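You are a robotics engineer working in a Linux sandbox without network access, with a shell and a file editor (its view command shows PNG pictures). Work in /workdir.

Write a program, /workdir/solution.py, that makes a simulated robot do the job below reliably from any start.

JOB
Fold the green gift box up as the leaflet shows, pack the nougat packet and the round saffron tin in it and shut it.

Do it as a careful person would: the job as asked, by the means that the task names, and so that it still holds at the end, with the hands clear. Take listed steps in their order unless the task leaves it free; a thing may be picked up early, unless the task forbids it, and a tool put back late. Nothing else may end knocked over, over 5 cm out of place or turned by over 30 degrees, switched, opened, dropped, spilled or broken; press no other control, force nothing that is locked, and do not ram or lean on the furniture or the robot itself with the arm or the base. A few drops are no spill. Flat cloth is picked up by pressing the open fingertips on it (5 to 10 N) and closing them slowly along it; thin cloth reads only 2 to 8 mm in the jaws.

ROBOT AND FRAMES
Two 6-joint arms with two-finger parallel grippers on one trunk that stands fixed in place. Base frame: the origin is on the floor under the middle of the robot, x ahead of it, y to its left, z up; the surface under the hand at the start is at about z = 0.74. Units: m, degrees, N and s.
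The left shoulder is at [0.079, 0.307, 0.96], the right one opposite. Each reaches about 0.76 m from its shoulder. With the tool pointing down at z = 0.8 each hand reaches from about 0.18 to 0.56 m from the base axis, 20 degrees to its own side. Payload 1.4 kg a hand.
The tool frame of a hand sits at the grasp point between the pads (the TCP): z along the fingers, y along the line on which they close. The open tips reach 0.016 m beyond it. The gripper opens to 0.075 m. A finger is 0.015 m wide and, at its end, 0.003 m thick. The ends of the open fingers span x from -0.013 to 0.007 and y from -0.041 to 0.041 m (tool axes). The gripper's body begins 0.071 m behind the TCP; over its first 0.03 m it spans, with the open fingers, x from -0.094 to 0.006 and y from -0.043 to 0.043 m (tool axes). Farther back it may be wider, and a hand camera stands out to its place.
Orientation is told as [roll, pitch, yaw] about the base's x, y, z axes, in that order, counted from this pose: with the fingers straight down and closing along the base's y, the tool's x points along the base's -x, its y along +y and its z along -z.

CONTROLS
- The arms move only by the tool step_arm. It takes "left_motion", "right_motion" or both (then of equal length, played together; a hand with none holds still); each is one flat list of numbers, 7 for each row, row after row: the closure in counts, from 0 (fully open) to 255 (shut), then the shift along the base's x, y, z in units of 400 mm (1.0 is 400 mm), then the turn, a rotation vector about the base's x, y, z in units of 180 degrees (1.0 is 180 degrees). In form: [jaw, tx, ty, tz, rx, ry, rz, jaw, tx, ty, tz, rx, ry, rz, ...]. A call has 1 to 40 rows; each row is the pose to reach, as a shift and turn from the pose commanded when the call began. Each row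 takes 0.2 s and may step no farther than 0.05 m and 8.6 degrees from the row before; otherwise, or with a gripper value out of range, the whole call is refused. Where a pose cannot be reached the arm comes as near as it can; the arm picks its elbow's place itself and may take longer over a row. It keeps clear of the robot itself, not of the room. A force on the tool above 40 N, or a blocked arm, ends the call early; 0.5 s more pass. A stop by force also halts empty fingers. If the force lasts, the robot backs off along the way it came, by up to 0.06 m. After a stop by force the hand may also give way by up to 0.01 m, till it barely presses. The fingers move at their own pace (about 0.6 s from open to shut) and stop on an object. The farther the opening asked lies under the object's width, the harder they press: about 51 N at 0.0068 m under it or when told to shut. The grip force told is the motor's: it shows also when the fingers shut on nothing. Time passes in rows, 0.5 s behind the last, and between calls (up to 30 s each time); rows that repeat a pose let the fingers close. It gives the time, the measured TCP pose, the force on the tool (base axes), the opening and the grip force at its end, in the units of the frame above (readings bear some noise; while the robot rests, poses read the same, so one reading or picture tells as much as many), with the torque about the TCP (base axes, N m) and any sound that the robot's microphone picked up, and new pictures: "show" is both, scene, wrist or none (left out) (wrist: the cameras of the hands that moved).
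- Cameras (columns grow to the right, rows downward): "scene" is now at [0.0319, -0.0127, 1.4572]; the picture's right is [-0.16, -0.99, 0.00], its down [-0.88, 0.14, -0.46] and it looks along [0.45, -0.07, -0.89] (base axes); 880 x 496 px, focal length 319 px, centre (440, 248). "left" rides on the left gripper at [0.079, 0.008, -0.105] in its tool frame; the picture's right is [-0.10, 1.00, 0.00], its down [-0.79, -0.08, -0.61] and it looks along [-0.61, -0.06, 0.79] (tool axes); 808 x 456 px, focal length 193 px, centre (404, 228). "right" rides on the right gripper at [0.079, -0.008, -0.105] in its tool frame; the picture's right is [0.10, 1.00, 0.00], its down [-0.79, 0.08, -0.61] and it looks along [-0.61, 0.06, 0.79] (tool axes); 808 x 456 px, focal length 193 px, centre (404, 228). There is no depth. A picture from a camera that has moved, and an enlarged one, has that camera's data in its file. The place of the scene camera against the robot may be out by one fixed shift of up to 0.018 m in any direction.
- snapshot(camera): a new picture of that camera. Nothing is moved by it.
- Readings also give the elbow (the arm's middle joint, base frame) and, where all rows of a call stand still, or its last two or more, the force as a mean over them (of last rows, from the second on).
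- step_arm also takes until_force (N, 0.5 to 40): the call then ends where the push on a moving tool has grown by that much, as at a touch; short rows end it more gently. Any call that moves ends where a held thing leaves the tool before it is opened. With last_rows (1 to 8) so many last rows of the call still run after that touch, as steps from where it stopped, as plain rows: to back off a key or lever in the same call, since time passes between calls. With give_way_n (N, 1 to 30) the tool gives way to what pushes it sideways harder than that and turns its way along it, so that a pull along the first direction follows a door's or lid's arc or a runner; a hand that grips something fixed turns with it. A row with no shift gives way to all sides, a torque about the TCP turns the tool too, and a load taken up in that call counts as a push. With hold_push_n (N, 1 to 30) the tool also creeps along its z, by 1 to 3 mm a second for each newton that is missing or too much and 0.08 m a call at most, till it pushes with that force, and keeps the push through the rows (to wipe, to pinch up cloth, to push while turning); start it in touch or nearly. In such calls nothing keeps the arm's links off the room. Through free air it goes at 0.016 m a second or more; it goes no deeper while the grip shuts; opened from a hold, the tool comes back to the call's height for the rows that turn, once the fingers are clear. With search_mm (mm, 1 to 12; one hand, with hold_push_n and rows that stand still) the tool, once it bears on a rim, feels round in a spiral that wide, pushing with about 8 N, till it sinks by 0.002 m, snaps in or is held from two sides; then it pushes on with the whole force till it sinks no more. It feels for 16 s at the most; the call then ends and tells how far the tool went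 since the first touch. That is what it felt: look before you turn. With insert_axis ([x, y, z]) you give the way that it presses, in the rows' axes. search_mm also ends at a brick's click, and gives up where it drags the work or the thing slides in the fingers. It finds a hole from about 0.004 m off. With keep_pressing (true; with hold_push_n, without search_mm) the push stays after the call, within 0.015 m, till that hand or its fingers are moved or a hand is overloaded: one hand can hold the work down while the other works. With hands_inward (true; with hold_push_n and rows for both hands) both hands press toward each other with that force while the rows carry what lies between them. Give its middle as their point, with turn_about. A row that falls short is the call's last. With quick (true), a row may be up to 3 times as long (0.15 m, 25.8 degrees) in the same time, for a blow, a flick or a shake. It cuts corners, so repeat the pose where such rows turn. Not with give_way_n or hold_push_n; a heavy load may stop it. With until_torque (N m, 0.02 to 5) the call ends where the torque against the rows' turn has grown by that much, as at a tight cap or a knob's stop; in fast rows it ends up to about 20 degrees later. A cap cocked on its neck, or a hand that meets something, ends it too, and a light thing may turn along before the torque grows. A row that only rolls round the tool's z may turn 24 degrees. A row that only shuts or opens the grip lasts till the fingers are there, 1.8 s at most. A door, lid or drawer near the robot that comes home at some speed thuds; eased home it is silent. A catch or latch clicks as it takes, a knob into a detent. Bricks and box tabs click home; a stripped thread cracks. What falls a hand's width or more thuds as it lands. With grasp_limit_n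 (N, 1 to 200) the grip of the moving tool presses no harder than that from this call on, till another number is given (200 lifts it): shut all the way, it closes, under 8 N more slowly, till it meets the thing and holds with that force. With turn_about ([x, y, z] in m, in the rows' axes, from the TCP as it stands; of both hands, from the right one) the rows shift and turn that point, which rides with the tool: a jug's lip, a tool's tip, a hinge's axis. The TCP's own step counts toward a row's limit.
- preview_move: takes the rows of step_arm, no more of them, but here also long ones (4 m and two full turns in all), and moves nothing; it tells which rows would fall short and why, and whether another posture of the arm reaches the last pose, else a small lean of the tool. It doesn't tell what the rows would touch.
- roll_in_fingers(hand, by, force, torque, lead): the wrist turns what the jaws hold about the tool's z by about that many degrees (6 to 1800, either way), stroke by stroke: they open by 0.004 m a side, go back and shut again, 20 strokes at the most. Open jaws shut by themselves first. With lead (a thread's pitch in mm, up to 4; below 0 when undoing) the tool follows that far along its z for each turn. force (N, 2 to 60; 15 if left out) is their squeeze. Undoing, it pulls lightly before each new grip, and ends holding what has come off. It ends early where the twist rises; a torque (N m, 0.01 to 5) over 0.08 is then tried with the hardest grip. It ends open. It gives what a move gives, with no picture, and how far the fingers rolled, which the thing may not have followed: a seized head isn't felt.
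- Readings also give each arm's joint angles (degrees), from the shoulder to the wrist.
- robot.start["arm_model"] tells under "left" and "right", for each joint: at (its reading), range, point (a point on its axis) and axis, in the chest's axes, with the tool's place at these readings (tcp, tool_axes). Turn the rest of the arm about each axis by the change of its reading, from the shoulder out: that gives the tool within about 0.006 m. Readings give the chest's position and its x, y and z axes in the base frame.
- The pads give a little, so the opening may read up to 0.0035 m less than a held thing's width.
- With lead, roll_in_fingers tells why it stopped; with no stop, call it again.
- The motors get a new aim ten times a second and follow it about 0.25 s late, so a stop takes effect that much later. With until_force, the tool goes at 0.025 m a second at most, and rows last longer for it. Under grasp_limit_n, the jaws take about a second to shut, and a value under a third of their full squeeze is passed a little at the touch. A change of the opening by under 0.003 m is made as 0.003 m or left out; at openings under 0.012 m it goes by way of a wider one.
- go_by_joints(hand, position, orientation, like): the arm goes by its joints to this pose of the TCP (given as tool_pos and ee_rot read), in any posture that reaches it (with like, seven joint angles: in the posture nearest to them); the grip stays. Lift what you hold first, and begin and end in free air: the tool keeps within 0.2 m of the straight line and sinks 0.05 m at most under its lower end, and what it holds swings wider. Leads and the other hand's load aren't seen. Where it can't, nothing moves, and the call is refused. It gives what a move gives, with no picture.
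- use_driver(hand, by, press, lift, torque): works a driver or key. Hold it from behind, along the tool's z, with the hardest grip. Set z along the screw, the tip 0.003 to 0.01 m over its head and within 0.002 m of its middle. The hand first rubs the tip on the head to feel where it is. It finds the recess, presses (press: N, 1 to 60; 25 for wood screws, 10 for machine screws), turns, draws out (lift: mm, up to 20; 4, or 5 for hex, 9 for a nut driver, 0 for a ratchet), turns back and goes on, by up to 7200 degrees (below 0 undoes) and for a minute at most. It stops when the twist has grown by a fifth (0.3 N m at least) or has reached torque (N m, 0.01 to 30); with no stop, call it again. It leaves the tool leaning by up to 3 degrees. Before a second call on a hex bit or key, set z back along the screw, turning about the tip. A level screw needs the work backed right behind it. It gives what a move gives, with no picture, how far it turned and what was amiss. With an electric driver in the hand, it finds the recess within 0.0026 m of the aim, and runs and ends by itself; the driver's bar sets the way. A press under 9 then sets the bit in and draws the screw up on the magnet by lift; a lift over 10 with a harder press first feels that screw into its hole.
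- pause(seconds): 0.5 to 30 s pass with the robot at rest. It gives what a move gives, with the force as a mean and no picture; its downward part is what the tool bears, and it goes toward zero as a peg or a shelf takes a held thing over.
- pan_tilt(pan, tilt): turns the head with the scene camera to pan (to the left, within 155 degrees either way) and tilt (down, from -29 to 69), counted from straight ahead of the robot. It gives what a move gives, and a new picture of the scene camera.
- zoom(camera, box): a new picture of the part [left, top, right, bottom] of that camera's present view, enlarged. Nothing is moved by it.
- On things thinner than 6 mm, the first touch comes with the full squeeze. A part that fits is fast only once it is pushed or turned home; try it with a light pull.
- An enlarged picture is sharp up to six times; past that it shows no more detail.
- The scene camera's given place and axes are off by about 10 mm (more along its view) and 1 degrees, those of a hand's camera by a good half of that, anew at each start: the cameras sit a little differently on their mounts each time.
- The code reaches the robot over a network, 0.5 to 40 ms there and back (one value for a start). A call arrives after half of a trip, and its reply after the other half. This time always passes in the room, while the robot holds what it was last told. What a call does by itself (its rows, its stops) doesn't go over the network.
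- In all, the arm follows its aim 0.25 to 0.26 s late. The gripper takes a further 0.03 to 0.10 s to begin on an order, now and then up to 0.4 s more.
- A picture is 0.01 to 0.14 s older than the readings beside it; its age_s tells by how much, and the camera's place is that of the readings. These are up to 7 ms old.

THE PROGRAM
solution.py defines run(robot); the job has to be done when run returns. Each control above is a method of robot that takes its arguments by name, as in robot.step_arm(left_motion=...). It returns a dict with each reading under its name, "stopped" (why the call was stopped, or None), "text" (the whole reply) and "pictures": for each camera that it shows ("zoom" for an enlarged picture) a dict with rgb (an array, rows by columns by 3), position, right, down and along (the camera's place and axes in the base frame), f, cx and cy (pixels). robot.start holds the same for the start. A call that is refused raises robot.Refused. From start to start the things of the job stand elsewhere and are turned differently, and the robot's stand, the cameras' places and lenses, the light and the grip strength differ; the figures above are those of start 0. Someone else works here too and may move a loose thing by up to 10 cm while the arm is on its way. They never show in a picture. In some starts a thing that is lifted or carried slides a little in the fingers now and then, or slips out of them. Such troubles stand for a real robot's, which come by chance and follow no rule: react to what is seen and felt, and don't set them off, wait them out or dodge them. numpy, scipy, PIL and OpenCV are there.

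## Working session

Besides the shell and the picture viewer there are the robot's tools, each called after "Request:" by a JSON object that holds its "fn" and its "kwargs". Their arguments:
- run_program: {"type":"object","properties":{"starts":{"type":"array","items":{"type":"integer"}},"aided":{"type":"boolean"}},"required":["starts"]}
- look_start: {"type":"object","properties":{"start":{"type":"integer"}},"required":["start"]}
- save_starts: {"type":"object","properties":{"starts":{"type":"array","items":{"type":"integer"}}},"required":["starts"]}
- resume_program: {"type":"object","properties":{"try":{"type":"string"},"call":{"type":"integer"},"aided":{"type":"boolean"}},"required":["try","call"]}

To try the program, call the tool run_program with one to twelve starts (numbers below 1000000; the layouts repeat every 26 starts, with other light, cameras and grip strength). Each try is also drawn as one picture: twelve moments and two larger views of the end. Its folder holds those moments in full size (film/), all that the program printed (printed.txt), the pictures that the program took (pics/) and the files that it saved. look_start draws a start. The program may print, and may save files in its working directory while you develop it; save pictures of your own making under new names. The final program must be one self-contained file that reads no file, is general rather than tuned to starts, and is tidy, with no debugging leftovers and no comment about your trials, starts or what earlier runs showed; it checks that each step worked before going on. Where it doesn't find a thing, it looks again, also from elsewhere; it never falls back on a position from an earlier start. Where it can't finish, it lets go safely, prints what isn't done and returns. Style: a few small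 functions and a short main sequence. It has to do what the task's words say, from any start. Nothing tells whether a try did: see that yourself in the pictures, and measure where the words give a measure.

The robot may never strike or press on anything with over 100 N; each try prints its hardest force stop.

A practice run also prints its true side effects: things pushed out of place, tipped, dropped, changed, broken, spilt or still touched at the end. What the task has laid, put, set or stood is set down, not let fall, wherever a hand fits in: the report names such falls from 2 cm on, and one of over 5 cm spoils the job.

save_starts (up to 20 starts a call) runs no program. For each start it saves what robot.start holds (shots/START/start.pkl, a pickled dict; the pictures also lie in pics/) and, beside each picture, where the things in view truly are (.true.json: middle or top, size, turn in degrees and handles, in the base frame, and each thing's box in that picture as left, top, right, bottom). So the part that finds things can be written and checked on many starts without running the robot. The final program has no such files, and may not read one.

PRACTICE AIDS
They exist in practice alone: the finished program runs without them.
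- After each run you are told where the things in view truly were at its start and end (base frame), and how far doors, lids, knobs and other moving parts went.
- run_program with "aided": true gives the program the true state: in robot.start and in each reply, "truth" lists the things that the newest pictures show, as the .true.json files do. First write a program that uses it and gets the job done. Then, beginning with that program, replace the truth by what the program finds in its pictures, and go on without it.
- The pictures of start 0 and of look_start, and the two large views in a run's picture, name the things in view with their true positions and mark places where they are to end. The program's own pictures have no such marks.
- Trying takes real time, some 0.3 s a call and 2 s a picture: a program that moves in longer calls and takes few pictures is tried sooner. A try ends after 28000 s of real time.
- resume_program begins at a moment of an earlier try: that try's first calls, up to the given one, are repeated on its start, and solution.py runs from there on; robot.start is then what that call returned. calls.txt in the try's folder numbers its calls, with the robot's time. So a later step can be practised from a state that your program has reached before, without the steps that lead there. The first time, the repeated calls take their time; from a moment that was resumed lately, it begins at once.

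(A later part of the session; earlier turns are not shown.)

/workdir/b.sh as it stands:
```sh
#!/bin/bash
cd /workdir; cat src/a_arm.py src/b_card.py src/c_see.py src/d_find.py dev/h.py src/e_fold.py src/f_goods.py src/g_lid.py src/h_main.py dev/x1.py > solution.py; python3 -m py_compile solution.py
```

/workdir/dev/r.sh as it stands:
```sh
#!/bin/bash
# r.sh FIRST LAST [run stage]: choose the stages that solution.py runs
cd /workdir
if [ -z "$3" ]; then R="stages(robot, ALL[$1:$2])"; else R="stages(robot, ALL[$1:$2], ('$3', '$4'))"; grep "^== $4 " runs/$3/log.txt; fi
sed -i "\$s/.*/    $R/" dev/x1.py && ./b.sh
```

```bash
cd /workdir; cat src/e_fold.py
```

```text
END = {'front': -1, 'back': 1}
ON_FLOOR = Pose([3, 35, 3], aim(33, 2, 90), 50)
# Where the box stands, and its yaw, once its right side is up.
MIDDLE = (389, 92, 1)
# The way of a flat panel's edge as it is pried up: y, z and the panel's slope.
EAR_ARC = [(90 + 54 * cos(a), 54 * sin(a), a) for a in (0, 18, 28, 38, 48)]
FLAP_ARC = [(218.5, 0, 0), (215.5, 20, 5), (208, 36, 14), (199, 48, 22), (189, 57, 28)]
# By an ear's angle: how high it is pushed, and the hand's lean, pitch and yaw.
EAR_AIM = {'front': [(-60, 36, 0, 12, 90), (-30, 36, 10, 20, 90), (0, 36, 30, 20, 90), (35, 30, 40, 22, 70), (70, 25, 45, 20, 60),
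                     (100, 23, 45, 15, 65), (115, 23, 40, 10, 65), (130, 23, 35, 0, 65), (142, 23, 25, 0, 65), (155, 23, 25, -10, 85)],
           'back': [(0, 18, 50, 8, 0), (35, 20, 50, 15, 0), (70, 22, 42, 28, 25), (100, 22, 40, 30, 35), (120, 22, 40, 28, 55),
                    (155, 22, 38, 28, 60)]}
# Rolling a side wall: the outer wall's angle, that of the two creases above it, the hand's lean, its opening and its force in y and z.
ROLL = [(36, 12, 60, 0, 0, 0), (50, 11, 60, 14, -0.8, 0.5), (65, 16, 60, 36, -1.3, 0.3), (80, 22, 55, 58, -2, 0), (90, 30, 45, 72, -2, -1),
        (90, 38, 36, 72, -2, -2), (90, 45, 28, 68, -2, -2.5), (90, 53, 20, 60, -1.5, -3), (90, 62, 12, 48, -1, -3.5),
        (90, 72, 5, 33, -1, -3), (90, 82, 0, 24, 0, -2)]


def keyed(x, table):
    table = np.array(table, float)
    return [np.interp(x, table[:, 0], column) for column in table.T[1:]]


def press(rig, side, pose, force):
    rig.move({side: [pose.but(by=[0, 0, 45]), pose.but(by=[0, 0, 12]), pose.but(by=[0, 0, -2]), pose.but(force=[0, 0, -force])]}, swing=True)


def hold_down(rig, side, pose, force):
    before = rig.origin
    press(rig, side, pose, force)
    look(rig)
    if np.linalg.norm(rig.origin - before) > 10:
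        raise Failed('the box has moved')


def check_grip(rig, side, least=1):
    if rig.width(side) < least:
        raise Failed('the %s hand has no hold of the card' % NAME[side])


def pinch(rig, side, force):
    rig.move({side: rig.at(side).but(grip=True, gap=3)}, hold=5, grasp_limit_n=force)
    check_grip(rig, side)


def let_go(rig, side, gap, back):
    rig.move({side: rig.at(side).slack().but(grip=False, gap=gap)}, hold=3)
    rig.move({side: rig.at(side).back(back)}, hold=0, grasp_limit_n=200)


def withdraw(rig):
    """Let go, with the hand that presses hardest last, park both hands and look at the box."""
    for side in sorted(NAME, key=lambda s: -rig.at(s).force[2]):
        pose = rig.at(side)
        if pose.p[2] < 160:
            with contextlib.suppress(Failed):
                let_go(rig, side, min(75, rig.width(side) + 28) if pose.grip else pose.gap, 70)
            with contextlib.suppress(Failed):
                rig.move({side: rig.at(side).but(by=[0, 10, 40])}, hold=0)
    park(rig, LEFT, RIGHT)
    look(rig)


def stands_at(rig, x, y, yaw, within):
    return np.linalg.norm(rig.origin[:2] - [x, y]) < within and abs(rig.yaw - yaw) < within / 3.5


def slide(rig, x, y, yaw, within):
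    """Draw the flat blank over the table with the fingertips on its side flaps."""
    goal, holds = np.array([x, y, TABLE]), [Pose([0, 180, 3], aim(lean, 1, 90), 40) for lean in (20, 32, 8)]
    for _ in range(5):
        if stands_at(rig, x, y, yaw, within):
            break
        for side in NAME:
            way = (goal - rig.origin) @ rig.frame(side)
            press(rig, side, rig.choose(lambda p: {side: [p, p.but(by=way), p.but(by=[0, 0, 70])]}, holds), 10)
        marks = {side: rig.tip(side) for side in NAME}
        rig.set_box(goal, yaw)
        ways = {side: (marks[side] - rig.tip(side)) * [1, 1, 0] for side in NAME}
        along = {side: way / np.linalg.norm(way) for side, way in ways.items()}
        for _ in range(8):
            rig.move({s: rig.at(s).but(by=ways[s], force=4 * along[s] + [0, 0, -10]) for s in NAME}, step=10)
            ways = {s: along[s] * max(0, (marks[s] - rig.tip(s)) @ along[s] + 4) for s in NAME}
            LOG('  miss', *[I(marks[s] - rig.tip(s)) for s in NAME])  #D
            if np.abs([*ways.values()]).max() < 2:
                break
        rests = {side: rig.at(side).but(p=[*rig.tip(side)[:2], 3], force=[0, 0, -8]) for side in NAME}
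        rig.move({side: [rest, rest.slack(), rest.slack().but(by=[0, 0, 70])] for side, rest in rests.items()}, hold=0)
        park(rig, LEFT, RIGHT)
        look(rig)


def shift(rig, x, y, yaw, within=7):
    """Bring the box to a place by its front wall."""
    take = Pose([-56.5, 35, 42], aim(8, 0, 90), 45)
    for _ in range(3):
        if stands_at(rig, x, y, yaw, within):
            break
        rig.move({LEFT: [take.back(55), take]}, swing=True)
        pinch(rig, LEFT, 7)
        held = rig.at(LEFT)
        rig.set_box([x, y, TABLE], yaw)
        rig.move({LEFT: held}, hold=2, grasp_limit_n=25)
        withdraw(rig)


def draw_near(rig, yaw):
    """Bring the box where both hands reach its back wall."""
    shift(rig, 408 - rig.berth[1] / 5, rig.berth[1], yaw)


def pry(rig, side, x, arc, axes, push, gap, **bend):
    """Lift a flat panel's edge by a finger's friction till its crease keeps a bend, then get under it."""
    y = arc[0][0]
    edge = Pose([x, y + 1, 5 * abs(axes[2, 0])], axes, 70, 1)
    beside = edge.but(by=[0, 9, 0])
    above = [beside.but(by=[0, 0, 30]), beside.but(by=[0, 0, 8])]
    rising = [edge.but(by=[0, at - y, z], force=rx(slope) @ [0, -push, 0]) for at, z, slope in arc]
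    rig.move({side: above}, swing=True, hold=0)
    for down in (2.5, 4, 3, 5):
        rig.move({side: [beside.but(by=[0, 0, -3]), beside.but(force=[0, 0, -down]), edge.but(force=[0, -2.5, -down]),
                         edge.but(force=[0, -push, -down])]}, step=4)
        rig.move({side: rising[:2]}, step=6)
        T(rig, side, tag='up')  #D
        if rig.tip(side)[1] > rising[1].p[1] - 15:
            break
        rig.move({side: above}, hold=0)
    else:
        raise Failed('the finger keeps slipping off the edge')
    low = Pose([x, y + 14, 3], aim(44, 10), gap, 1)
    rig.move({side: rising[2:]}, step=6)
    T(rig, side, tag='top')  #D
    rig.move({side: [rising[-1].slack(), low.but(by=[0, 4, 30], axes=axes, gap=70), low.but(by=[0, 4, 14], gap=70),
                     low.but(by=[0, 4, 8]), low]}, hold=0)
    rig.expect(side, **bend)
    look(rig)
    rig.move({side: rig.at(side).but(p=[x, y - 15, 3])}, step=6, hold=0)


def ear_grip(wall, angle, ear=42):
    angles = {wall: angle, wall + ' ear': ear}
    return Pose(on(wall + ' ear', angles, END[wall] * 87, 123), placed(wall, angles)[0] @ aim(90 - ear, 7 - 7 * END[wall]), 3, grip=True)


def bend_wall(rig, wall):
    """Break a wall's crease by lifting one of its ears, and press that ear flat again."""
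    side = END[wall]
    if wall == 'front':
        slide(rig, *rig.berth, 1.5, 11)
    else:
        draw_near(rig, -2)
    hold_down(rig, -side, Pose([5 + 5 * side, 50, 3], aim(28, 2, 90), 58), 20)
    pry(rig, side, END[wall] * 82, EAR_ARC, aim(7, 8), 8, 40, **{wall + '_ear': 12})
    rig.move({side: [rig.at(side).but(p=[END[wall] * 86, 125, 19]), ear_grip(wall, 0).but(gap=14, grip=False)]}, step=6)
    pinch(rig, side, 30)
    T(rig, side)  #D
    rig.move({side: [ear_grip(wall, a) for a in range(6, 49, 6)]})
    T(rig, side)  #D
    rig.move({side: [ear_grip(wall, a) for a in range(42, 20, -6)]})
    let_go(rig, side, 30, 50)
    flat = Pose([END[wall] * 68, 133, 3], aim(25, 10))
    rig.move({side: [flat.but(by=[0, 0, 45]), flat.but(force=[0, 0, -2]), flat.but(by=[0, 10, 60])]}, step=8)
    rig.expect(side, **{wall + '_ear': 10})
    rig.expect(**{wall: 14})


def wall_angle(rig, wall):
    if wall == 'front':
        return measure(rig, 0, front=range(0, 111, 2))
    return measure(rig, 0, back=range(0, 106, 3), lid=range(-30, 16, 5))


def is_bent(rig, wall):
    return wall_angle(rig, wall) > 7


def is_upright(rig, wall):
    return wall_angle(rig, wall) > 86


def crease_wall(rig, wall):
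    {'front': crease_front, 'back': crease_back}[wall](rig, RIGHT)


def wing_grip(angle, lid=0):
    wing = np.interp(angle + lid, [0, 21, 50, 70, 90, 110, 130, 170], [35, 25, 18, 8, 0, -8, -15, -22])
    angles = {'back': angle, 'lid': lid, 'wing': wing}
    return Pose(on('wing', angles, 184, 112), placed('lid', angles)[0] @ aim(90 - wing, -3), 3, grip=True)


def back_push(angle, force):
    along = ry(-np.interp(angle, [130, 160], [155, 172]))
    return Pose(on('back', {'back': angle}, 106, 25, -0.5), aim(15, -20, 90), force=along @ [0, 0, force])


def crease_back(rig, side):
    """One hand swings the lid and the back wall over by a wing; the other presses the crease so that the wall stands."""
    draw_near(rig, -2)
    hold_down(rig, -side, Pose([-8, 40, 3], aim(0, 20, 90)), 20)
    stands, under = max(21, rig.folds[0, 'back']), wing_grip(18).but(grip=False, gap=70, tip=1, p=[180, 110, 12])
    take = wing_grip(stands).but(grip=False, gap=40 if stands < 30 else 70)
    approach = [under.but(by=[0, 45, 30]), under.but(by=[0, 40, 0]), under] if stands < 30 else [take.back(60)]
    rig.move({side: approach + [take]}, swing=True)
    pinch(rig, side, 200)
    rig.move({side: [wing_grip(a, (a - 20) / 5).but(force=ry(-a) @ [0, 0, a / 60]) for a in range(25, 81, 5) if a > stands]
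              + [wing_grip(88, 10).but(force=[-1, 0, -3.5])]})
    check_grip(rig, side)
    rig.expect(back=86, lid=12)
    T(rig, side)  #D
    holder = rig.at(-side).slack()
    rig.move({-side: [holder.but(by=by) for by in ([0, 0, 0], [0, 0, 12], [-4, 70, 14], [-15, 150, 20])]
              + [Pose([-20, 225, 45], aim(12, 20, 90)), Pose([50, 200, 80], aim(15, -10, 90))]}, hold=0)
    rig.move({side: [wing_grip(a, 14).but(force=[0, 0, -3.5]) for a in range(97, 133, 5)]})
    rig.expect(back=134, lid=10)
    rig.expect(side, wing=-18)
    rig.expect(-side, back_ear=0)
    look(rig)
    rig.move({-side: back_push(125, 0).but(by=[0, 0, 35])})
    T(rig, side)  #D
    steps = [(130, 0, 132, 14, -3), (138, 5, 138, 8, -2), (145, 10, 144, 0, 0), (150, 16, 148, -15, 0), (152, 20, 150, -35, 0),
             (154, 20, 150, -58, 0), (156, 20, 153, -25, 0)]
    rig.move({-side: [back_push(a, f) for a, f, *_ in steps],
              side: [wing_grip(a, lid).but(force=[0, 0, f]) for *_, a, lid, f in steps]}, step=6)
    T(rig, side)  #D
    let_go(rig, side, 60, 25)
    rig.move({side: Pose([10, 190, 120], aim(65), 60)}, swing=True, hold=0)
    rig.move({-side: back_push(160, 24)}, hold=15)
    T(rig, side)  #D
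    easing = [back_push(a, f) for a, f in ((150, 12), (140, 6), (125, 3), (110, 0), (95, 0))]
    rig.move({-side: easing + [Pose([108, 30, 66], aim(20, -6, 90))]}, step=6, hold=0)
    rig.move({-side: Pose([110, 200, 80], aim(15, 0, 90))}, hold=0)
    rig.expect(back=93, lid=-18)
    rig.expect(side, back_ear=-40, wing=-4)
    rig.expect(-side, back_ear=-40)


def front_edge(angle):
    """A finger hooked on the front wall's raised edge."""
    deep, lean, pitch, push, raising = keyed(angle, [(15, 9, 28, 20, 4, 1), (30, 10, 30, 24, 4.5, 2), (50, 13, 34, 26, 3.5, 2)])
    axes = aim(lean, pitch, 90)
    return Pose(on('front', {'front': angle}, -116, 30, -1) + deep * axes[:, 2], axes, force=[push, 0, raising])


def front_push(angle, force):
    x, pitch, slant = keyed(angle, [(50, -106, 28, 0), (90, -99, 8, 12), (105, -98, 3, 16), (120, -98, -2, 14), (135, -103, -3, 0),
                                    (147, -106, -2, -6), (160, -106, -1, -3)])
    return behind('front', {'front': angle}, x, 42, aim(38, pitch, 90)).but(force=ry(angle + slant) @ [0, 0, force])


def crease_front(rig, side):
    """Push the front wall far over, with a growing force that stays square to it, so that it springs back upright."""
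    slide(rig, *rig.berth, 1.5, 16)
    hold_down(rig, -side, Pose([50, 25, 3], aim(33, 0, 90), 70), 18)
    stands = rig.folds[0, 'front']
    path = [front_edge(a) for a in (15, 30, 42) if stands < 35] + [front_push(a, a / 22) for a in range(55, 106, 10) if a > stands - 20]
    start = path[0].slack().but(by=[-12, 0, 0])
    rig.move({side: [start.but(by=[-5, 15, 50]), start]}, swing=True)
    rig.move({side: path}, step=6)
    for force in range(7, 26, 3):
        T(rig, side)  #D
        x, _, z = rig.tip(side)
        rig.move({side: front_push(min(160, 96 + np.degrees(np.arctan2(x + 56.5, z))), force)}, step=7, hold=force // 4)
    T(rig, side)  #D
    easing = [front_push(a, max(0, a - 95) / 7) for a in range(150, 84, -13)]
    rig.move({side: easing + [easing[-1].but(by=[-12, 0, 0])]}, step=6)
    rig.expect(front=93)
    for s in NAME:
        rig.expect(s, front_ear=-42)


def ear_push(wall, ear, force):
    angles = {wall: 92 + np.interp(ear, [0, 40, 90, 150], [0, 4, 0, -8]), wall + ' ear': ear}
    height, *slant = keyed(ear, EAR_AIM[wall])
    spot = behind(wall + ' ear', angles, END[wall] * (56.5 + height), 129, aim(*slant))
    return spot.but(force=placed(wall + ' ear', angles)[0] @ [0, 0, force])


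def fold_ear(rig, side, wall):
    """Sweep an ear far in, so that it springs back to about square."""
    if wall == 'back':
        path = [Pose([108, 112, 15], aim(50, 3)), Pose([85, 122, 16], aim(50, 5))]
    else:
        path = [ear_push(wall, e, max(0, 0.4 + e / 100)) for e in range(-60, 0, 15)]
    path += [ear_push(wall, e, 0.4 + e / 100) for e in range(0, 151, 15)]
    rig.move({side: Pose([0, 220, 100], aim(45, 10, 20))}, swing=True, hold=0)
    rig.move({side: [path[0].back(65), path[0]]}, swing=True)
    rig.expect(side, **{wall + '_ear': 82})
    rig.move({side: path[1:]}, step=8, hold=2)
    T(rig, side)  #D
    rig.move({side: [ear_push(wall, e, max(0, e - 90) / 60) for e in (135, 120, 100, 80, 65)]}, step=10, hold=0)
    rig.move({side: rig.at(side).back(70)}, hold=0)
    rig.expect(**{wall: 80})


def fold_ears(rig, side):
    draw_near(rig, 1.5)
    hold_down(rig, -side, ON_FLOOR, 16)
    for wall in ('back', 'front'):
        if rig.folds[side, wall + ' ear'] < 65:
            fold_ear(rig, side, wall)


def ears_are_in(rig, side):
    for wall in END:
        wall_angle(rig, wall)
    return min([measure(rig, side, **{wall + '_ear': range(-50, 101, 3)}) for wall in END]) >= 65


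def ear_top(wall, angle):
    pitch = {'front': 8, 'back': 32}[wall] + END[wall] * (angle - 85)
    return Pose(on(wall + ' ear', {wall: angle, wall + ' ear': 88}, END[wall] * 84, 122), aim(4 - 4 * END[wall], pitch), 3, grip=True)


def square(rig, side, wall):
    """Set a wall upright by its folded ear."""
    take = ear_top(wall, 76).but(grip=False, gap=34, by=[0, 3, 0])
    rig.move({side: [take.back(55), take]}, swing=True)
    pinch(rig, side, 10)
    rig.move({side: [ear_top(wall, 85), ear_top(wall, 92), ear_top(wall, 97).but(force=[-END[wall] * 2, 0, -2])]}, step=4, hold=3)
    T(rig, side)  #D
    rig.move({side: ear_top(wall, 90)}, hold=0)
    let_go(rig, side, 30, 55)
    rig.expect(**{wall: 86})


def under_outer(angle, force):
    return Pose(on('outer', {'outer': angle}, -3, 145, -2), aim(54, 14), force=rx(angle) @ [0, 0, force])


def over_inner(outer, curl, lean, gap, push, down):
    tip = on('inner', {'outer': outer, 'top': curl, 'inner': curl}, -6, 197, -1)
    return Pose(tip, aim(lean, np.interp(lean, [30, 60], [28, 16])), gap, -1, [0, push, down])


def lies_flat(rig, side):
    """Whether the last look shows a side flap's far end on the table."""
    spots = rig.view.pixels(rig.origin, rig.yaw, {}, side, 'inner', np.linspace((-45, 208), (-15, 208), 7))
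    return sample(rig.view.bare, spots).mean() < 0.5


def roll_side(rig, side):
    """Stand a side wall up and roll it over the ears, ending with both its layers in the jaws."""
    if lies_flat(rig, side):
        pry(rig, side, 0, FLAP_ARC, aim(15, 15), 7, 0, outer=0, top=14, inner=0)
        rig.move({side: [Pose([-3, 192, 24], aim(50, 12)), Pose([-3, 165, 17], aim(52, 14)), under_outer(16, 0)]}, step=7)
    else:
        rig.move({side: [under_outer(16, 0).but(by=[0, 80, 10]), under_outer(16, 0)]}, swing=True)
    rig.move({side: [under_outer(a, f) for a, f in ((25, 2), (35, 3), (50, 3), (65, 2), (80, 2), (90, 2))]}, step=5)
    T(rig, side)  #D
    rig.move({side: [under_outer(a, 0) for a in (70, 50, 38)] + [over_inner(*ROLL[0])]}, step=8)
    rig.expect(side, outer=90, top=80, inner=100, front_ear=90, back_ear=90)
    rig.move({side: [over_inner(*step) for step in ROLL[1:6]]}, step=7)
    T(rig, side)  #D
    rig.move({side: [over_inner(*step) for step in ROLL[6:9]]}, step=7)
    T(rig, side)  #D
    rig.move({side: [over_inner(*step) for step in ROLL[9:]]}, step=7)
    T(rig, side)  #D
    seated = Pose([-6, 85.5, 14], aim(-4, 26), 17, -1, [0, 6, 0])
    rig.move({side: [Pose([-6, 74, 17], aim(0, 26), 24, -1, [0, 1, -1]), Pose([-6, 80, 14], aim(-3, 26), 21, -1, [0, 4, 0]), seated]},
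             step=4, hold=2)
    rig.move({side: seated.but(gap=10, force=[0, 2, -2], grip=True)}, hold=6, grasp_limit_n=22)
    T(rig, side)  #D


def click_side(rig, side):
    """Tip the gripped wall till its tabs click into the floor."""
    rig.move({side: rig.at(side).but(force=[0, 0, -10])})
    rig.move({-side: [rig.at(-side).slack(), rig.at(-side).back(95)]}, hold=0)
    park(rig, -side)
    for lean in (-10, -17, -24):
        if not has_clicked(rig, side):
            rig.move({side: rig.at(side).but(axes=aim(lean, 26), gap=10 - 0.4 * lean, force=[0, 0, -14])}, step=4, hold=2)
    rig.move({side: rig.at(side).but(axes=aim(0, 26), gap=10, force=[0, 0, -2])}, step=4, hold=0)


def make_side(rig, side):
    if side == RIGHT:
        draw_near(rig, 1.5)
    else:
        shift(rig, *MIDDLE)
    hold_down(rig, -side, ON_FLOOR, 17)
    if side == RIGHT and lies_flat(rig, side):
        square(rig, side, 'back')
        square(rig, side, 'front')
        park(rig, side)
        look(rig)
    rig.clicks = 0
    roll_side(rig, side)
    click_side(rig, side)
    rig.expect(front=89, back=89)


def has_clicked(rig, side):
    return rig.clicks >= 2 and rig.folds.get((side, 'outer')) == 90
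```

```bash
cd /workdir; cat src/f_goods.py src/g_lid.py src/h_main.py dev/x1.py dev/dry.py dev/ed.py
```

```text
NOUGAT, TIN = 'nougat packet', 'saffron tin'
THICK, WIDE = 17, 52
SURE = {NOUGAT: 0.82, TIN: 0.68}
# Each thing's place across the box, toward the right, and the force of its grip.
ACROSS, SQUEEZE = {NOUGAT: -33, TIN: 28}, {NOUGAT: 4, TIN: 8}
# Places for the right hand, and the camera that looks for a thing meanwhile.
LOOKOUTS = (([260, -560, 960], 'scene'), ([340, -20, 1000], 'scene'), ([400, -260, 900], 'wrist'), ([340, 0, 960], 'wrist'))


def top_of(name, yaw):
    """A thing's top seen from above at 1 mm a pixel, and a filter for the line printed round it."""
    x, y = np.tensordot(rz(-yaw)[:2, :2], np.mgrid[-56:57, -56:57] if name == NOUGAT else np.mgrid[-32:33, -32:33], 1)
    off = np.maximum(abs(x) - 41.8, abs(y) - 22.3) if name == NOUGAT else np.hypot(x, y) - 21.3
    line, flanks = np.exp(-off ** 2 / 0.6), np.exp(-(abs(off) - 2.4) ** 2 / 0.6)
    return np.float32(np.clip(4.2 - off, 0, 1) - np.exp(-off ** 2 / 3)), np.float32(flanks / flanks.sum() - line / line.sum())


def find(view, name, near, reach, tops):
    """How well the thing is seen within reach of a place, the middle of its top, and its yaw."""
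    red, green, blue = np.moveaxis(view.rgb, 2, 0)
    colour = np.minimum(red, blue) / 255 if name == NOUGAT else np.clip((red - green) / (red + green + 30), 0.08, 0.22) / 0.16
    offsets, tries = np.dstack(np.mgrid[-reach:reach + 1, -reach:reach + 1, 0:1][..., 0]), []
    for top in tops:
        grid = offsets + [*near[:2], top]
        plan = sample(colour, view.project(grid)) + np.float32(offsets.sum(2) % 2 * 0.06)  # Grain keeps plain ground from matching.
        for yaw in range(-90, 90, 2) if name == NOUGAT else [0]:
            body, line = top_of(name, yaw)
            scores = cv2.matchTemplate(plan, body, cv2.TM_CCOEFF_NORMED) + 2 * cv2.matchTemplate(plan, line, cv2.TM_CCORR)
            _, score, _, (column, row) = cv2.minMaxLoc(scores)
            tries.append((score, grid[row + len(body) // 2, column + len(body) // 2], yaw))
    return max(tries, key=lambda found: found[0])


def locate(rig, name):
    """The middle of a thing's top and its yaw, on the table or in the box."""
    middle = np.array([440, -160, TABLE])
    for place, camera in LOOKOUTS:
        rig.move({RIGHT: rig.in_room(RIGHT, place, rz(-(place[1] + 300) / 6) @ aim(0, 25), 75)}, swing=True)
        if camera == 'wrist':
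            rig.move({RIGHT: rig.at(RIGHT)}, show='wrist')
        view = hand_view(rig, RIGHT)[0] if camera == 'wrist' else glance(rig, middle, 900)
        score, *found = find(view, name, middle, 400, [TABLE + 22])
        SAW(rig, name, score, *found)  #D
        if score > SURE[name]:
            return found
    raise Failed('the %s is not to be seen' % name)


def clear_of_board(rig):
    """The least y of the box at which its right flap, and a finger beside it, keep off the board."""
    (nougat, yaw), (tin, _) = locate(rig, NOUGAT), locate(rig, TIN)
    x, y, _ = (np.mgrid[-65:66:5, -95:96:5, 0:1].reshape(3, -1).T @ rz(yaw).T + (nougat + tin) / 2).T
    return (y + np.interp(abs(x - 385), [30, 50, 85, 110], [241, 228, 228, 180])).max()


def in_box(rig, place, low=(-56, -90), high=(56, 90)):
    spot = (rz(-rig.yaw) @ (place - rig.origin))[:2]
    return (spot > low).all() and (spot < high).all()


def grip_for(rig, name, top, yaw):
    """The pose in which to grip a thing, and the hand's pitch in it."""
    def take(pitch, turned):
        return rig.in_room(RIGHT, top - [0, 0, THICK - 4], rz(-turned) @ aim(0, pitch), WIDE + 9 if in_box(rig, top) else 75)
    turns = [yaw, yaw - np.copysign(180, yaw)] if name == NOUGAT else [0, 40, -40, 80]
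    choice = rig.choose(lambda c: {RIGHT: [take(*c), take(*c).but(by=[0, 0, 80])]}, list(product((20, 28, 10, 36, 2), turns)))
    return take(*choice), choice[0]


def pick(rig, name):
    """Grip a thing where the hand's camera has last seen it; gives the hand's pitch."""
    top, yaw = locate(rig, name)
    for _ in range(4):
        above = grip_for(rig, name, top, yaw)[0].but(by=[0, 0, 70 if in_box(rig, top) else 45])
        rig.move({RIGHT: [above.but(by=[0, 0, 35]), above]}, swing=True, hold=2, show='wrist')
        aimed, (score, top, yaw) = top, find(hand_view(rig, RIGHT)[0], name, top, 170, [TABLE + THICK, TABLE + THICK + 8])
        SAW(rig, name, score, top, yaw)  #D
        if score < SURE[name]:
            top, yaw = locate(rig, name)
            continue
        take, pitch = grip_for(rig, name, top, yaw)
        if np.linalg.norm(top - aimed) < 14 and np.trace(take.axes.T @ above.axes) > 2.97:
            rig.move({RIGHT: [take.but(by=[0, 0, 25]), take]})
            rig.move({RIGHT: take.but(gap=WIDE - 4, grip=True)}, hold=8, grasp_limit_n=SQUEEZE[name])
            T(rig, RIGHT)  #D
            return pitch
    raise Failed('the hand has lost sight of the %s' % name)


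def is_loaded(rig):
    return abs(rig.width(RIGHT) - WIDE) < 8


def pack_in(rig, name):
    """Carry a thing low to the box, and lay it on the floor against the back wall, clear of the tuck flap's way."""
    shift(rig, *MIDDLE, 12)
    rig.laid.discard(name)
    pitch, held = pick(rig, name), rig.at(RIGHT)
    put = held.but(p=[3, ACROSS[name], 7], axes=aim(0, max(pitch, 20)))
    path = [held.but(by=[0, 0, 35]), put.but(p=[-10, 165, 48]), put.but(p=[-10, 150, 85]), put.but(by=[-8, 0, 78])]
    path = path[3:] if abs(held.p[1]) < 90 and abs(held.p[0]) < 56 else path
    try:
        for pose in path + [put.but(by=[0, 0, 25]), put.but(by=[9, 0, 9]), put.but(by=[9, 0, 0], force=[0, 0, -1.5])]:
            if not is_loaded(rig):
                raise Failed('the hand does not hold the ' + name)
            rig.move({RIGHT: pose}, step=14)
            T(rig, RIGHT)  #D
        rig.laid.add(name)
    finally:
        if is_loaded(rig) and name not in rig.laid:
            rig.move({RIGHT: [rig.at(RIGHT).but(p=[*rig.at(RIGHT).p[:2], 90]), held.but(p=[*held.p[:2], 90]), held]})
        let_go(rig, RIGHT, WIDE + 8, 60)
        T(rig, RIGHT)  #D


def is_packed(rig, name):
    return name in rig.laid and in_box(rig, locate(rig, name)[0], (-1 if name == NOUGAT else -15, -44), (32, 44))


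UPRIGHT = 2
# The lean and yaw of each hand at the side of the upright lid.
AT_LID = {LEFT: (60, -90), RIGHT: (80, 90)}


def lid_grip(lid):
    return Pose(on('lid', {'back': 90, 'lid': lid}, 180, 64), ry(-max(lid, -6)) @ aim(58, 0, -90), 3, grip=True)


def wing_push(side, fold, lid=UPRIGHT, force=0):
    """The front finger on the wing's outer face, the other behind the lid."""
    (lean, yaw), angles = AT_LID[side], {'back': 90, 'lid': lid, 'wing': fold}
    spot, (rot, shift) = on('wing', angles, 168, 111, -2.5), placed('lid', angles)
    gap = max(0, (spot - shift) @ rot[:, 2] + np.interp(fold, [20, 70, 105, 140], [1, 18, 18, 1]))
    return Pose(spot, ry(-lid) @ aim(lean, 0, yaw), gap, -np.sign(yaw), placed('wing', angles)[0] @ [0, 0, force])


def braced(rig, side, path, down):
    """The path of one hand, while the other stays put and takes up its sideways force."""
    return {side: path, -side: [rig.at(-side).but(force=[-pose.force[0], pose.force[1], -down]) for pose in path]}


def flatten_wing(rig, side):
    """Fold a wing flat against the lid and pinch both."""
    start = wing_push(side, -20)
    rig.move({side: [start.back(60), start, wing_push(side, 0)]}, swing=True)
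    for folds, force in (((0, 15, 30), 5), ((45, 60), 4.5), ((75, 90), 4.5), ((105, 120, 135), 4.5)):
        rig.move(braced(rig, side, [wing_push(side, fold, force=force) for fold in folds], 3), step=6)
        T(rig, side)  #D
    rig.move(braced(rig, side, [wing_push(side, 150).but(grip=True)], 3), hold=0, grasp_limit_n=200)
    rig.move({side: wing_push(side, 172).but(grip=True)}, hold=8)
    T(rig, side)  #D
    check_grip(rig, side, 3)
    rig.expect(side, wing=170)


def free_wing(rig, side, lid):
    rig.move({side: [wing_push(side, fold, lid) for fold in range(160, 80, -15)]}, step=6)
    rig.move({side: rig.at(side).back(70)}, hold=0)
    rig.expect(side, wing=97)


def fold_wings(rig):
    """Fold both wings; the right hand keeps its wing and tips the lid forward."""
    stands = measure(rig, 0, lid=range(-30, 41, 2))
    take = lid_grip(stands).but(grip=False, gap=50)
    rig.move({LEFT: [take.back(78).but(by=[-6, 0, 0]), take]}, swing=True)
    pinch(rig, LEFT, 5)
    T(rig, LEFT)  #D
    rig.move({LEFT: [lid_grip(a) for a in np.linspace(stands, UPRIGHT, 4)]}, step=6, grasp_limit_n=12)
    rig.move({LEFT: rig.at(LEFT).but(force=[0, 0, -3])}, hold=3, grasp_limit_n=200)
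    rig.expect(back=90, lid=UPRIGHT)
    look(rig)
    flatten_wing(rig, RIGHT)
    rig.move({RIGHT: rig.at(RIGHT).but(force=[0, 0, -3])})
    let_go(rig, LEFT, 40, 85)
    look(rig)
    flatten_wing(rig, LEFT)
    free_wing(rig, LEFT, UPRIGHT)
    park(rig, LEFT)
    rig.move({RIGHT: [wing_push(RIGHT, 172, a).but(grip=True, force=ry(-a) @ [0, 0, -3]) for a in (12, 20, 28, 35)]}, step=6)
    rig.expect(lid=35)
    look(rig)


def astride(lid, fold, slack=0, push=0, down=0):
    """Jaws astride the lid's front edge, the front tip on the tuck flap and the rear one on the lid."""
    angles = {'back': 90, 'lid': lid, 'tuck': fold}
    pitch = max(0, lid + fold / 2 - 90)
    front, rear = on('tuck', angles, 260, 0, -1), on('lid', angles, 200, 0, -1)
    gap = max(10, (rear - front) @ ry(-lid)[:, 0] / cos(lid - pitch) - 2 + slack)
    return Pose(front, aim(22, pitch, 90), gap, -1, placed('tuck', angles)[0] @ [0, 0, push] - [0, 0, down])


def fold_tuck(rig):
    start = astride(35, -15)
    rig.move({LEFT: [start.but(by=[0, 0, 55]), start, astride(35, 0)]}, swing=True)
    for folds in ((0, 15, 30), (45, 60), (75, 90), (100, 108)):
        rig.move(braced(rig, LEFT, [astride(35, fold, 6, 8 - fold / 220) for fold in folds], 1), step=6)
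        T(rig, LEFT)  #D
    rig.move(braced(rig, LEFT, [astride(35, 116, 0, 7), astride(35, 116, 0, 0, 2)], 1), step=6, hold=3)
    rig.expect(tuck=116)
    T(rig, LEFT)  #D


def on_lid(lid, gap, pitch, down):
    return Pose(on('lid', {'back': 90, 'lid': lid}, 194, 4, -1), aim(22, pitch, 90), gap, 1, [0, 0, -down])


def retake_tuck(rig, lid):
    start = astride(lid, 50, 15)
    rig.move({LEFT: [start.but(by=[0, 0, 55]), start]}, swing=True)
    rig.move({LEFT: [astride(lid, 75, 6), astride(lid, 100, 3), astride(lid, 116, down=2)]}, step=6, hold=3)


def shut_lid(rig):
    """Lower the lid with the tuck flap held in till it is behind the front wall, then press the lid home."""
    if (0, 'tuck') not in rig.folds:
        shift(rig, *MIDDLE, 12)
        fold_wings(rig)
        fold_tuck(rig)
        free_wing(rig, RIGHT, 35)
    elif rig.folds[0, 'lid'] < 76:
        retake_tuck(rig, rig.folds[0, 'lid'])
    else:
        rig.move({LEFT: on_lid(76, 70, 15, 0).but(by=[0, 0, 20])}, swing=True)
    if rig.folds[0, 'lid'] < 76:
        rig.move({LEFT: [astride(lid, 116, down=lid / 19) for lid in (42, 50, 57, 64, 70) if lid > rig.folds[0, 'lid'] - 7]}, step=6)
        T(rig, LEFT)  #D
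        rig.move({LEFT: [on_lid(72, 48, 32, 5), on_lid(76, 66, 20, 6)]}, step=6)
        T(rig, LEFT)  #D
    rig.move({LEFT: [on_lid(lid, 70, 15, force) for lid, force in ((83, 7), (90, 9), (90, 16))]}, step=6, hold=4)
    T(rig, LEFT)  #D
    rig.move({LEFT: [rig.at(LEFT).slack(), rig.at(LEFT).slack().but(by=[0, 0, 50])]}, step=5)
    rig.expect(lid=91, tuck=89)
    for side in NAME:
        rig.expect(side, wing=98)


def is_shut(rig):
    return measure(rig, 0, lid=range(-30, 97)) >= 88


def prepare(rig):
    """Find the blank, draw it where both hands reach it and its flaps lie clear, and calibrate the arms on it."""
    find_blank(rig)
    calibrate(rig, 3)
    rig.berth = min(410, rig.origin[0] + 108), max(130, clear_of_board(rig))
    LOG('berth', I(rig.berth))  #D
    park(rig, RIGHT)
    slide(rig, *rig.berth, 1.5, 8)
    calibrate(rig, 13)
    look(rig)


def until(rig, done, step, *args):
    """Repeat a step till, with the hands withdrawn, its check passes."""
    for _ in range(TRIES):
        try:
            step(rig, *args)
        except Failed as trouble:
            print(trouble)
            LOG('TROUBLE', str(trouble)[:110], ['%s:%d' % (f.name, f.lineno) for f in traceback.extract_tb(trouble.__traceback__)][1:-1])  #D
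        withdraw(rig)
        if done(rig, *args):
            return
        LOG('RETRY', step.__name__, *args)  #D
    raise Failed('it failed %d times' % TRIES)
def st(name, *a):
    def f(A): until(A, *a)
    f.__name__ = name; return f
ALL = [prepare, st('bendf', is_bent, bend_wall, 'front'), st('front', is_upright, crease_wall, 'front'), st('bendb', is_bent, bend_wall, 'back'),
       st('back', is_upright, crease_wall, 'back'), st('earsl', ears_are_in, fold_ears, LEFT), st('earsr', ears_are_in, fold_ears, RIGHT),
       st('right', has_clicked, make_side, RIGHT), st('left', has_clicked, make_side, LEFT), st('nougat', is_packed, pack_in, NOUGAT),
       st('tin', is_packed, pack_in, TIN), st('shut', is_shut, shut_lid)]
def run(robot):
    if DRY: return stages(robot, ALL)
    stages(robot, ALL)
import sys; sys.path.insert(0,'/workdir')
import pickle, solution as S, numpy as np, io,contextlib,os
class Fake:
    def __init__(s,b): s.start=pickle.load(open('/workdir/shots/0/start.pkl','rb')); s.BOX=b
    def __getattr__(s,n): return lambda **k: dict(s.start, pictures={'zoom':0}, text='clock heard: click, click', stopped=None, truth=[], left_grip_width=0.004, right_grip_width=0.004)
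os.chdir('/tmp'); S.DRY=True
sys.path.insert(0,'/workdir/dev'); import col
pl=S.Rig.plan
def where():
    f=sys._getframe(3); return '%s:%d<%s:%d'%(f.f_code.co_name,f.f_lineno,f.f_back.f_code.co_name,f.f_back.f_lineno)
def plan(A,paths,step,swing):
    out=pl(A,paths,step,swing); n=len(next(iter(out.values()))); worst={}
    def note(k,v,lim):
        if v<lim and v<worst.get(k,(99,))[0]: worst[k]=(v,i)
    for i in list(range(0,n,2))+[n-1]:
        qs={s:(out[s][i][0] if s in out else A.arms[s].wanted) for s in S.NAME}
        ps={s:(out[s][i][1] if s in out else A.arms[s].pose) for s in S.NAME}
        ff={s:(0 if ps[s] is None else A.arms[s].forward(qs[s])[2][:3].T@A.frame(s)@ps[s].force/S.STIFFNESS) for s in qs}
        sp={s:A.arms[s].spheres(q+ff[s]) for s,q in qs.items()}
        for s in out:
            a=A.arms[s]; note(S.NAME[s][0]+'lead',230-np.linalg.norm(a.forward(qs[s]+ff[s])[0]-a.forward(qs[s])[0]),0)
        d=np.linalg.norm(sp[1][0][:,None]-sp[-1][0],axis=2)-sp[1][1][:,None]-sp[-1][1]; a,b=np.unravel_index(d.argmin(),d.shape)
        note('LR(%d,%d)'%(a,b) if 0 else 'LR',d.min(),12)
        for s in out:
            a=A.arms[s]; m=np.degrees(np.abs(a.limits-(qs[s]+ff[s])[:,None]).min(1)); note(S.NAME[s][0]+'J%d'%(m.argmin()+1),m.min(),5)
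            c,r=sp[s]; note(S.NAME[s][0]+'trunk',(np.linalg.norm(np.maximum(c[:,[0,2]]-[160,875],0),axis=1)-r).min(),5)
            q,p=out[s][i]; sw=swing and p is paths[s][0]
            if CHK:
                for h in col.chk(A.pose_of(s,q,p),S.half(A.folds,s),S.half(A.folds,-s),lim=7 if sw else 3).replace(' ear','_ear').split():
                    k,v=h.split(':')
                    if (sw and i>0) or '/f' not in k: note(S.NAME[s][0]+('*' if sw else ' ')+k,float(v),99)
    if worst: print('  ',where(),' '.join('%s=%.0f@%d/%d'%(k,*v,n) for k,v in worst.items()),file=sys.stderr)
    return out
S.look=S.glance=lambda *a,**k:None
S.measure=lambda A,s,**r:A.folds.get((s,list(r)[0].replace('_',' ')),0)
S.lies_flat=lambda *a:True; S.clear_of_board=lambda A:A.robot.BOX[1]; S.is_loaded=lambda A:True; S.is_packed=lambda *a:True; S.has_clicked=lambda *a:sys._getframe(1).f_code.co_name=='until'
def cal(A,n):
    for s in S.NAME:
        for w in S.VIEWS[:n]:
            p=S.Pose(w[:3],S.aim(*w[3:]))
            if A.room({s:[p]})>=8: A.move({s:p},swing=True)
        S.park(A,s)
LOC={}
def loc(A,name):
    for a,c in S.LOOKOUTS[::-1]: A.move({-1: A.in_room(-1, a, S.rz(-(a[1]+300)/6)@S.aim(0,25), 75)}, swing=True)
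    return np.array([385,-315,765.]),(-75 if name==S.NOUGAT else 0)
S.locate=loc; S.hand_view=lambda *a:[0]; S.find=lambda v,n,top,*a:(2,top,-75 if n==S.NOUGAT else 0); S.SAW=lambda *a:0
S.Rig.tip=lambda A,s:A.at(s).p
S.calibrate=cal; S.find_blank=lambda A:S.park(A,1,-1)
CHK=os.environ.get('CHK','1')=='1'; S.Rig.plan=plan
for b in ([[345,50,740.]] if len(sys.argv)<2 else [[*([385]*(',' not in a)),*map(float,a.split(',')),740.] for a in sys.argv[1:]]):
    print(b,file=sys.stderr)
    try:
        with contextlib.redirect_stdout(io.StringIO()): S.run(Fake(b))
        print('ok',file=sys.stderr)
    except S.Failed as e:
        import traceback; print('FAIL',e,[(f.name,f.lineno) for f in traceback.extract_tb(e.__traceback__)][3:-3],file=sys.stderr)
def edit(p,*pairs):
    s=open(p).read()
    for a,b in pairs:
        if isinstance(a,tuple): i=s.index(a[0]); j=s.index(a[1],i) if a[1] else len(s); s=s[:i]+b+s[j:]
        else: assert s.count(a)==1,(p,a,s.count(a)); s=s.replace(a,b)
    open(p,'w').write(s)
```

```bash
cd /workdir; sed -i 's/S.clear_of_board=lambda A:A.robot.BOX\[1\]/S.clear_of_board=lambda A:A.robot.r.BOX[1]/' dev/dry.py; dev/r.sh 0 99; time python3 dev/dry.py 345,130 345,195 2>&1 | cut -c1-190
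```

```text
[345.0, 130.0, 740.0]
   bend_wall:833<until:1331 l inner/cam=2@11/12
   crease_back:898<crease_wall:858 r table/cam=-4@26/38
   crease_back:902<crease_wall:858 r*table/cam=1@4/26
   withdraw:735<until:1335 lJ4=2@3/4
   park:481<withdraw:736 lJ4=3@0/14
   square:995<make_side:1060 r lid/body=-1@7/8 r wing/body=-1@7/8
FAILED nougat: it failed 4 times ['f:1341']
FAILED tin: it failed 4 times ['f:1341']
   flatten_wing:1222<fold_wings:1245 r wing/body=2@0/1
   flatten_wing:1222<fold_wings:1249 l wing/body=0@0/1
   withdraw:735<until:1335 rJ6=4@3/4
ok
[345.0, 195.0, 740.0]
   cal:41<prepare:1323 lJ4=4@17/18
   bend_wall:833<until:1331 l inner/cam=2@11/12
   crease_back:898<crease_wall:858 r table/cam=-4@26/38
   crease_back:902<crease_wall:858 r*table/cam=2@4/26
   square:995<make_side:1060 r lid/body=-1@7/8 r wing/body=-1@7/8
   click_side:1044<make_side:1065 LR=12@6/15
   let_go:724<withdraw:733 rtrunk=1@5/6 rJ4=5@5/6
FAILED nougat: it failed 4 times ['f:1341']
FAILED tin: it failed 4 times ['f:1341']
   flatten_wing:1222<fold_wings:1245 r wing/body=2@0/1
   flatten_wing:1222<fold_wings:1249 l wing/body=0@0/1
   withdraw:735<until:1335 rJ6=4@3/4
ok
real	0m50.186s
user	0m50.154s
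sys	0m0.088s
```

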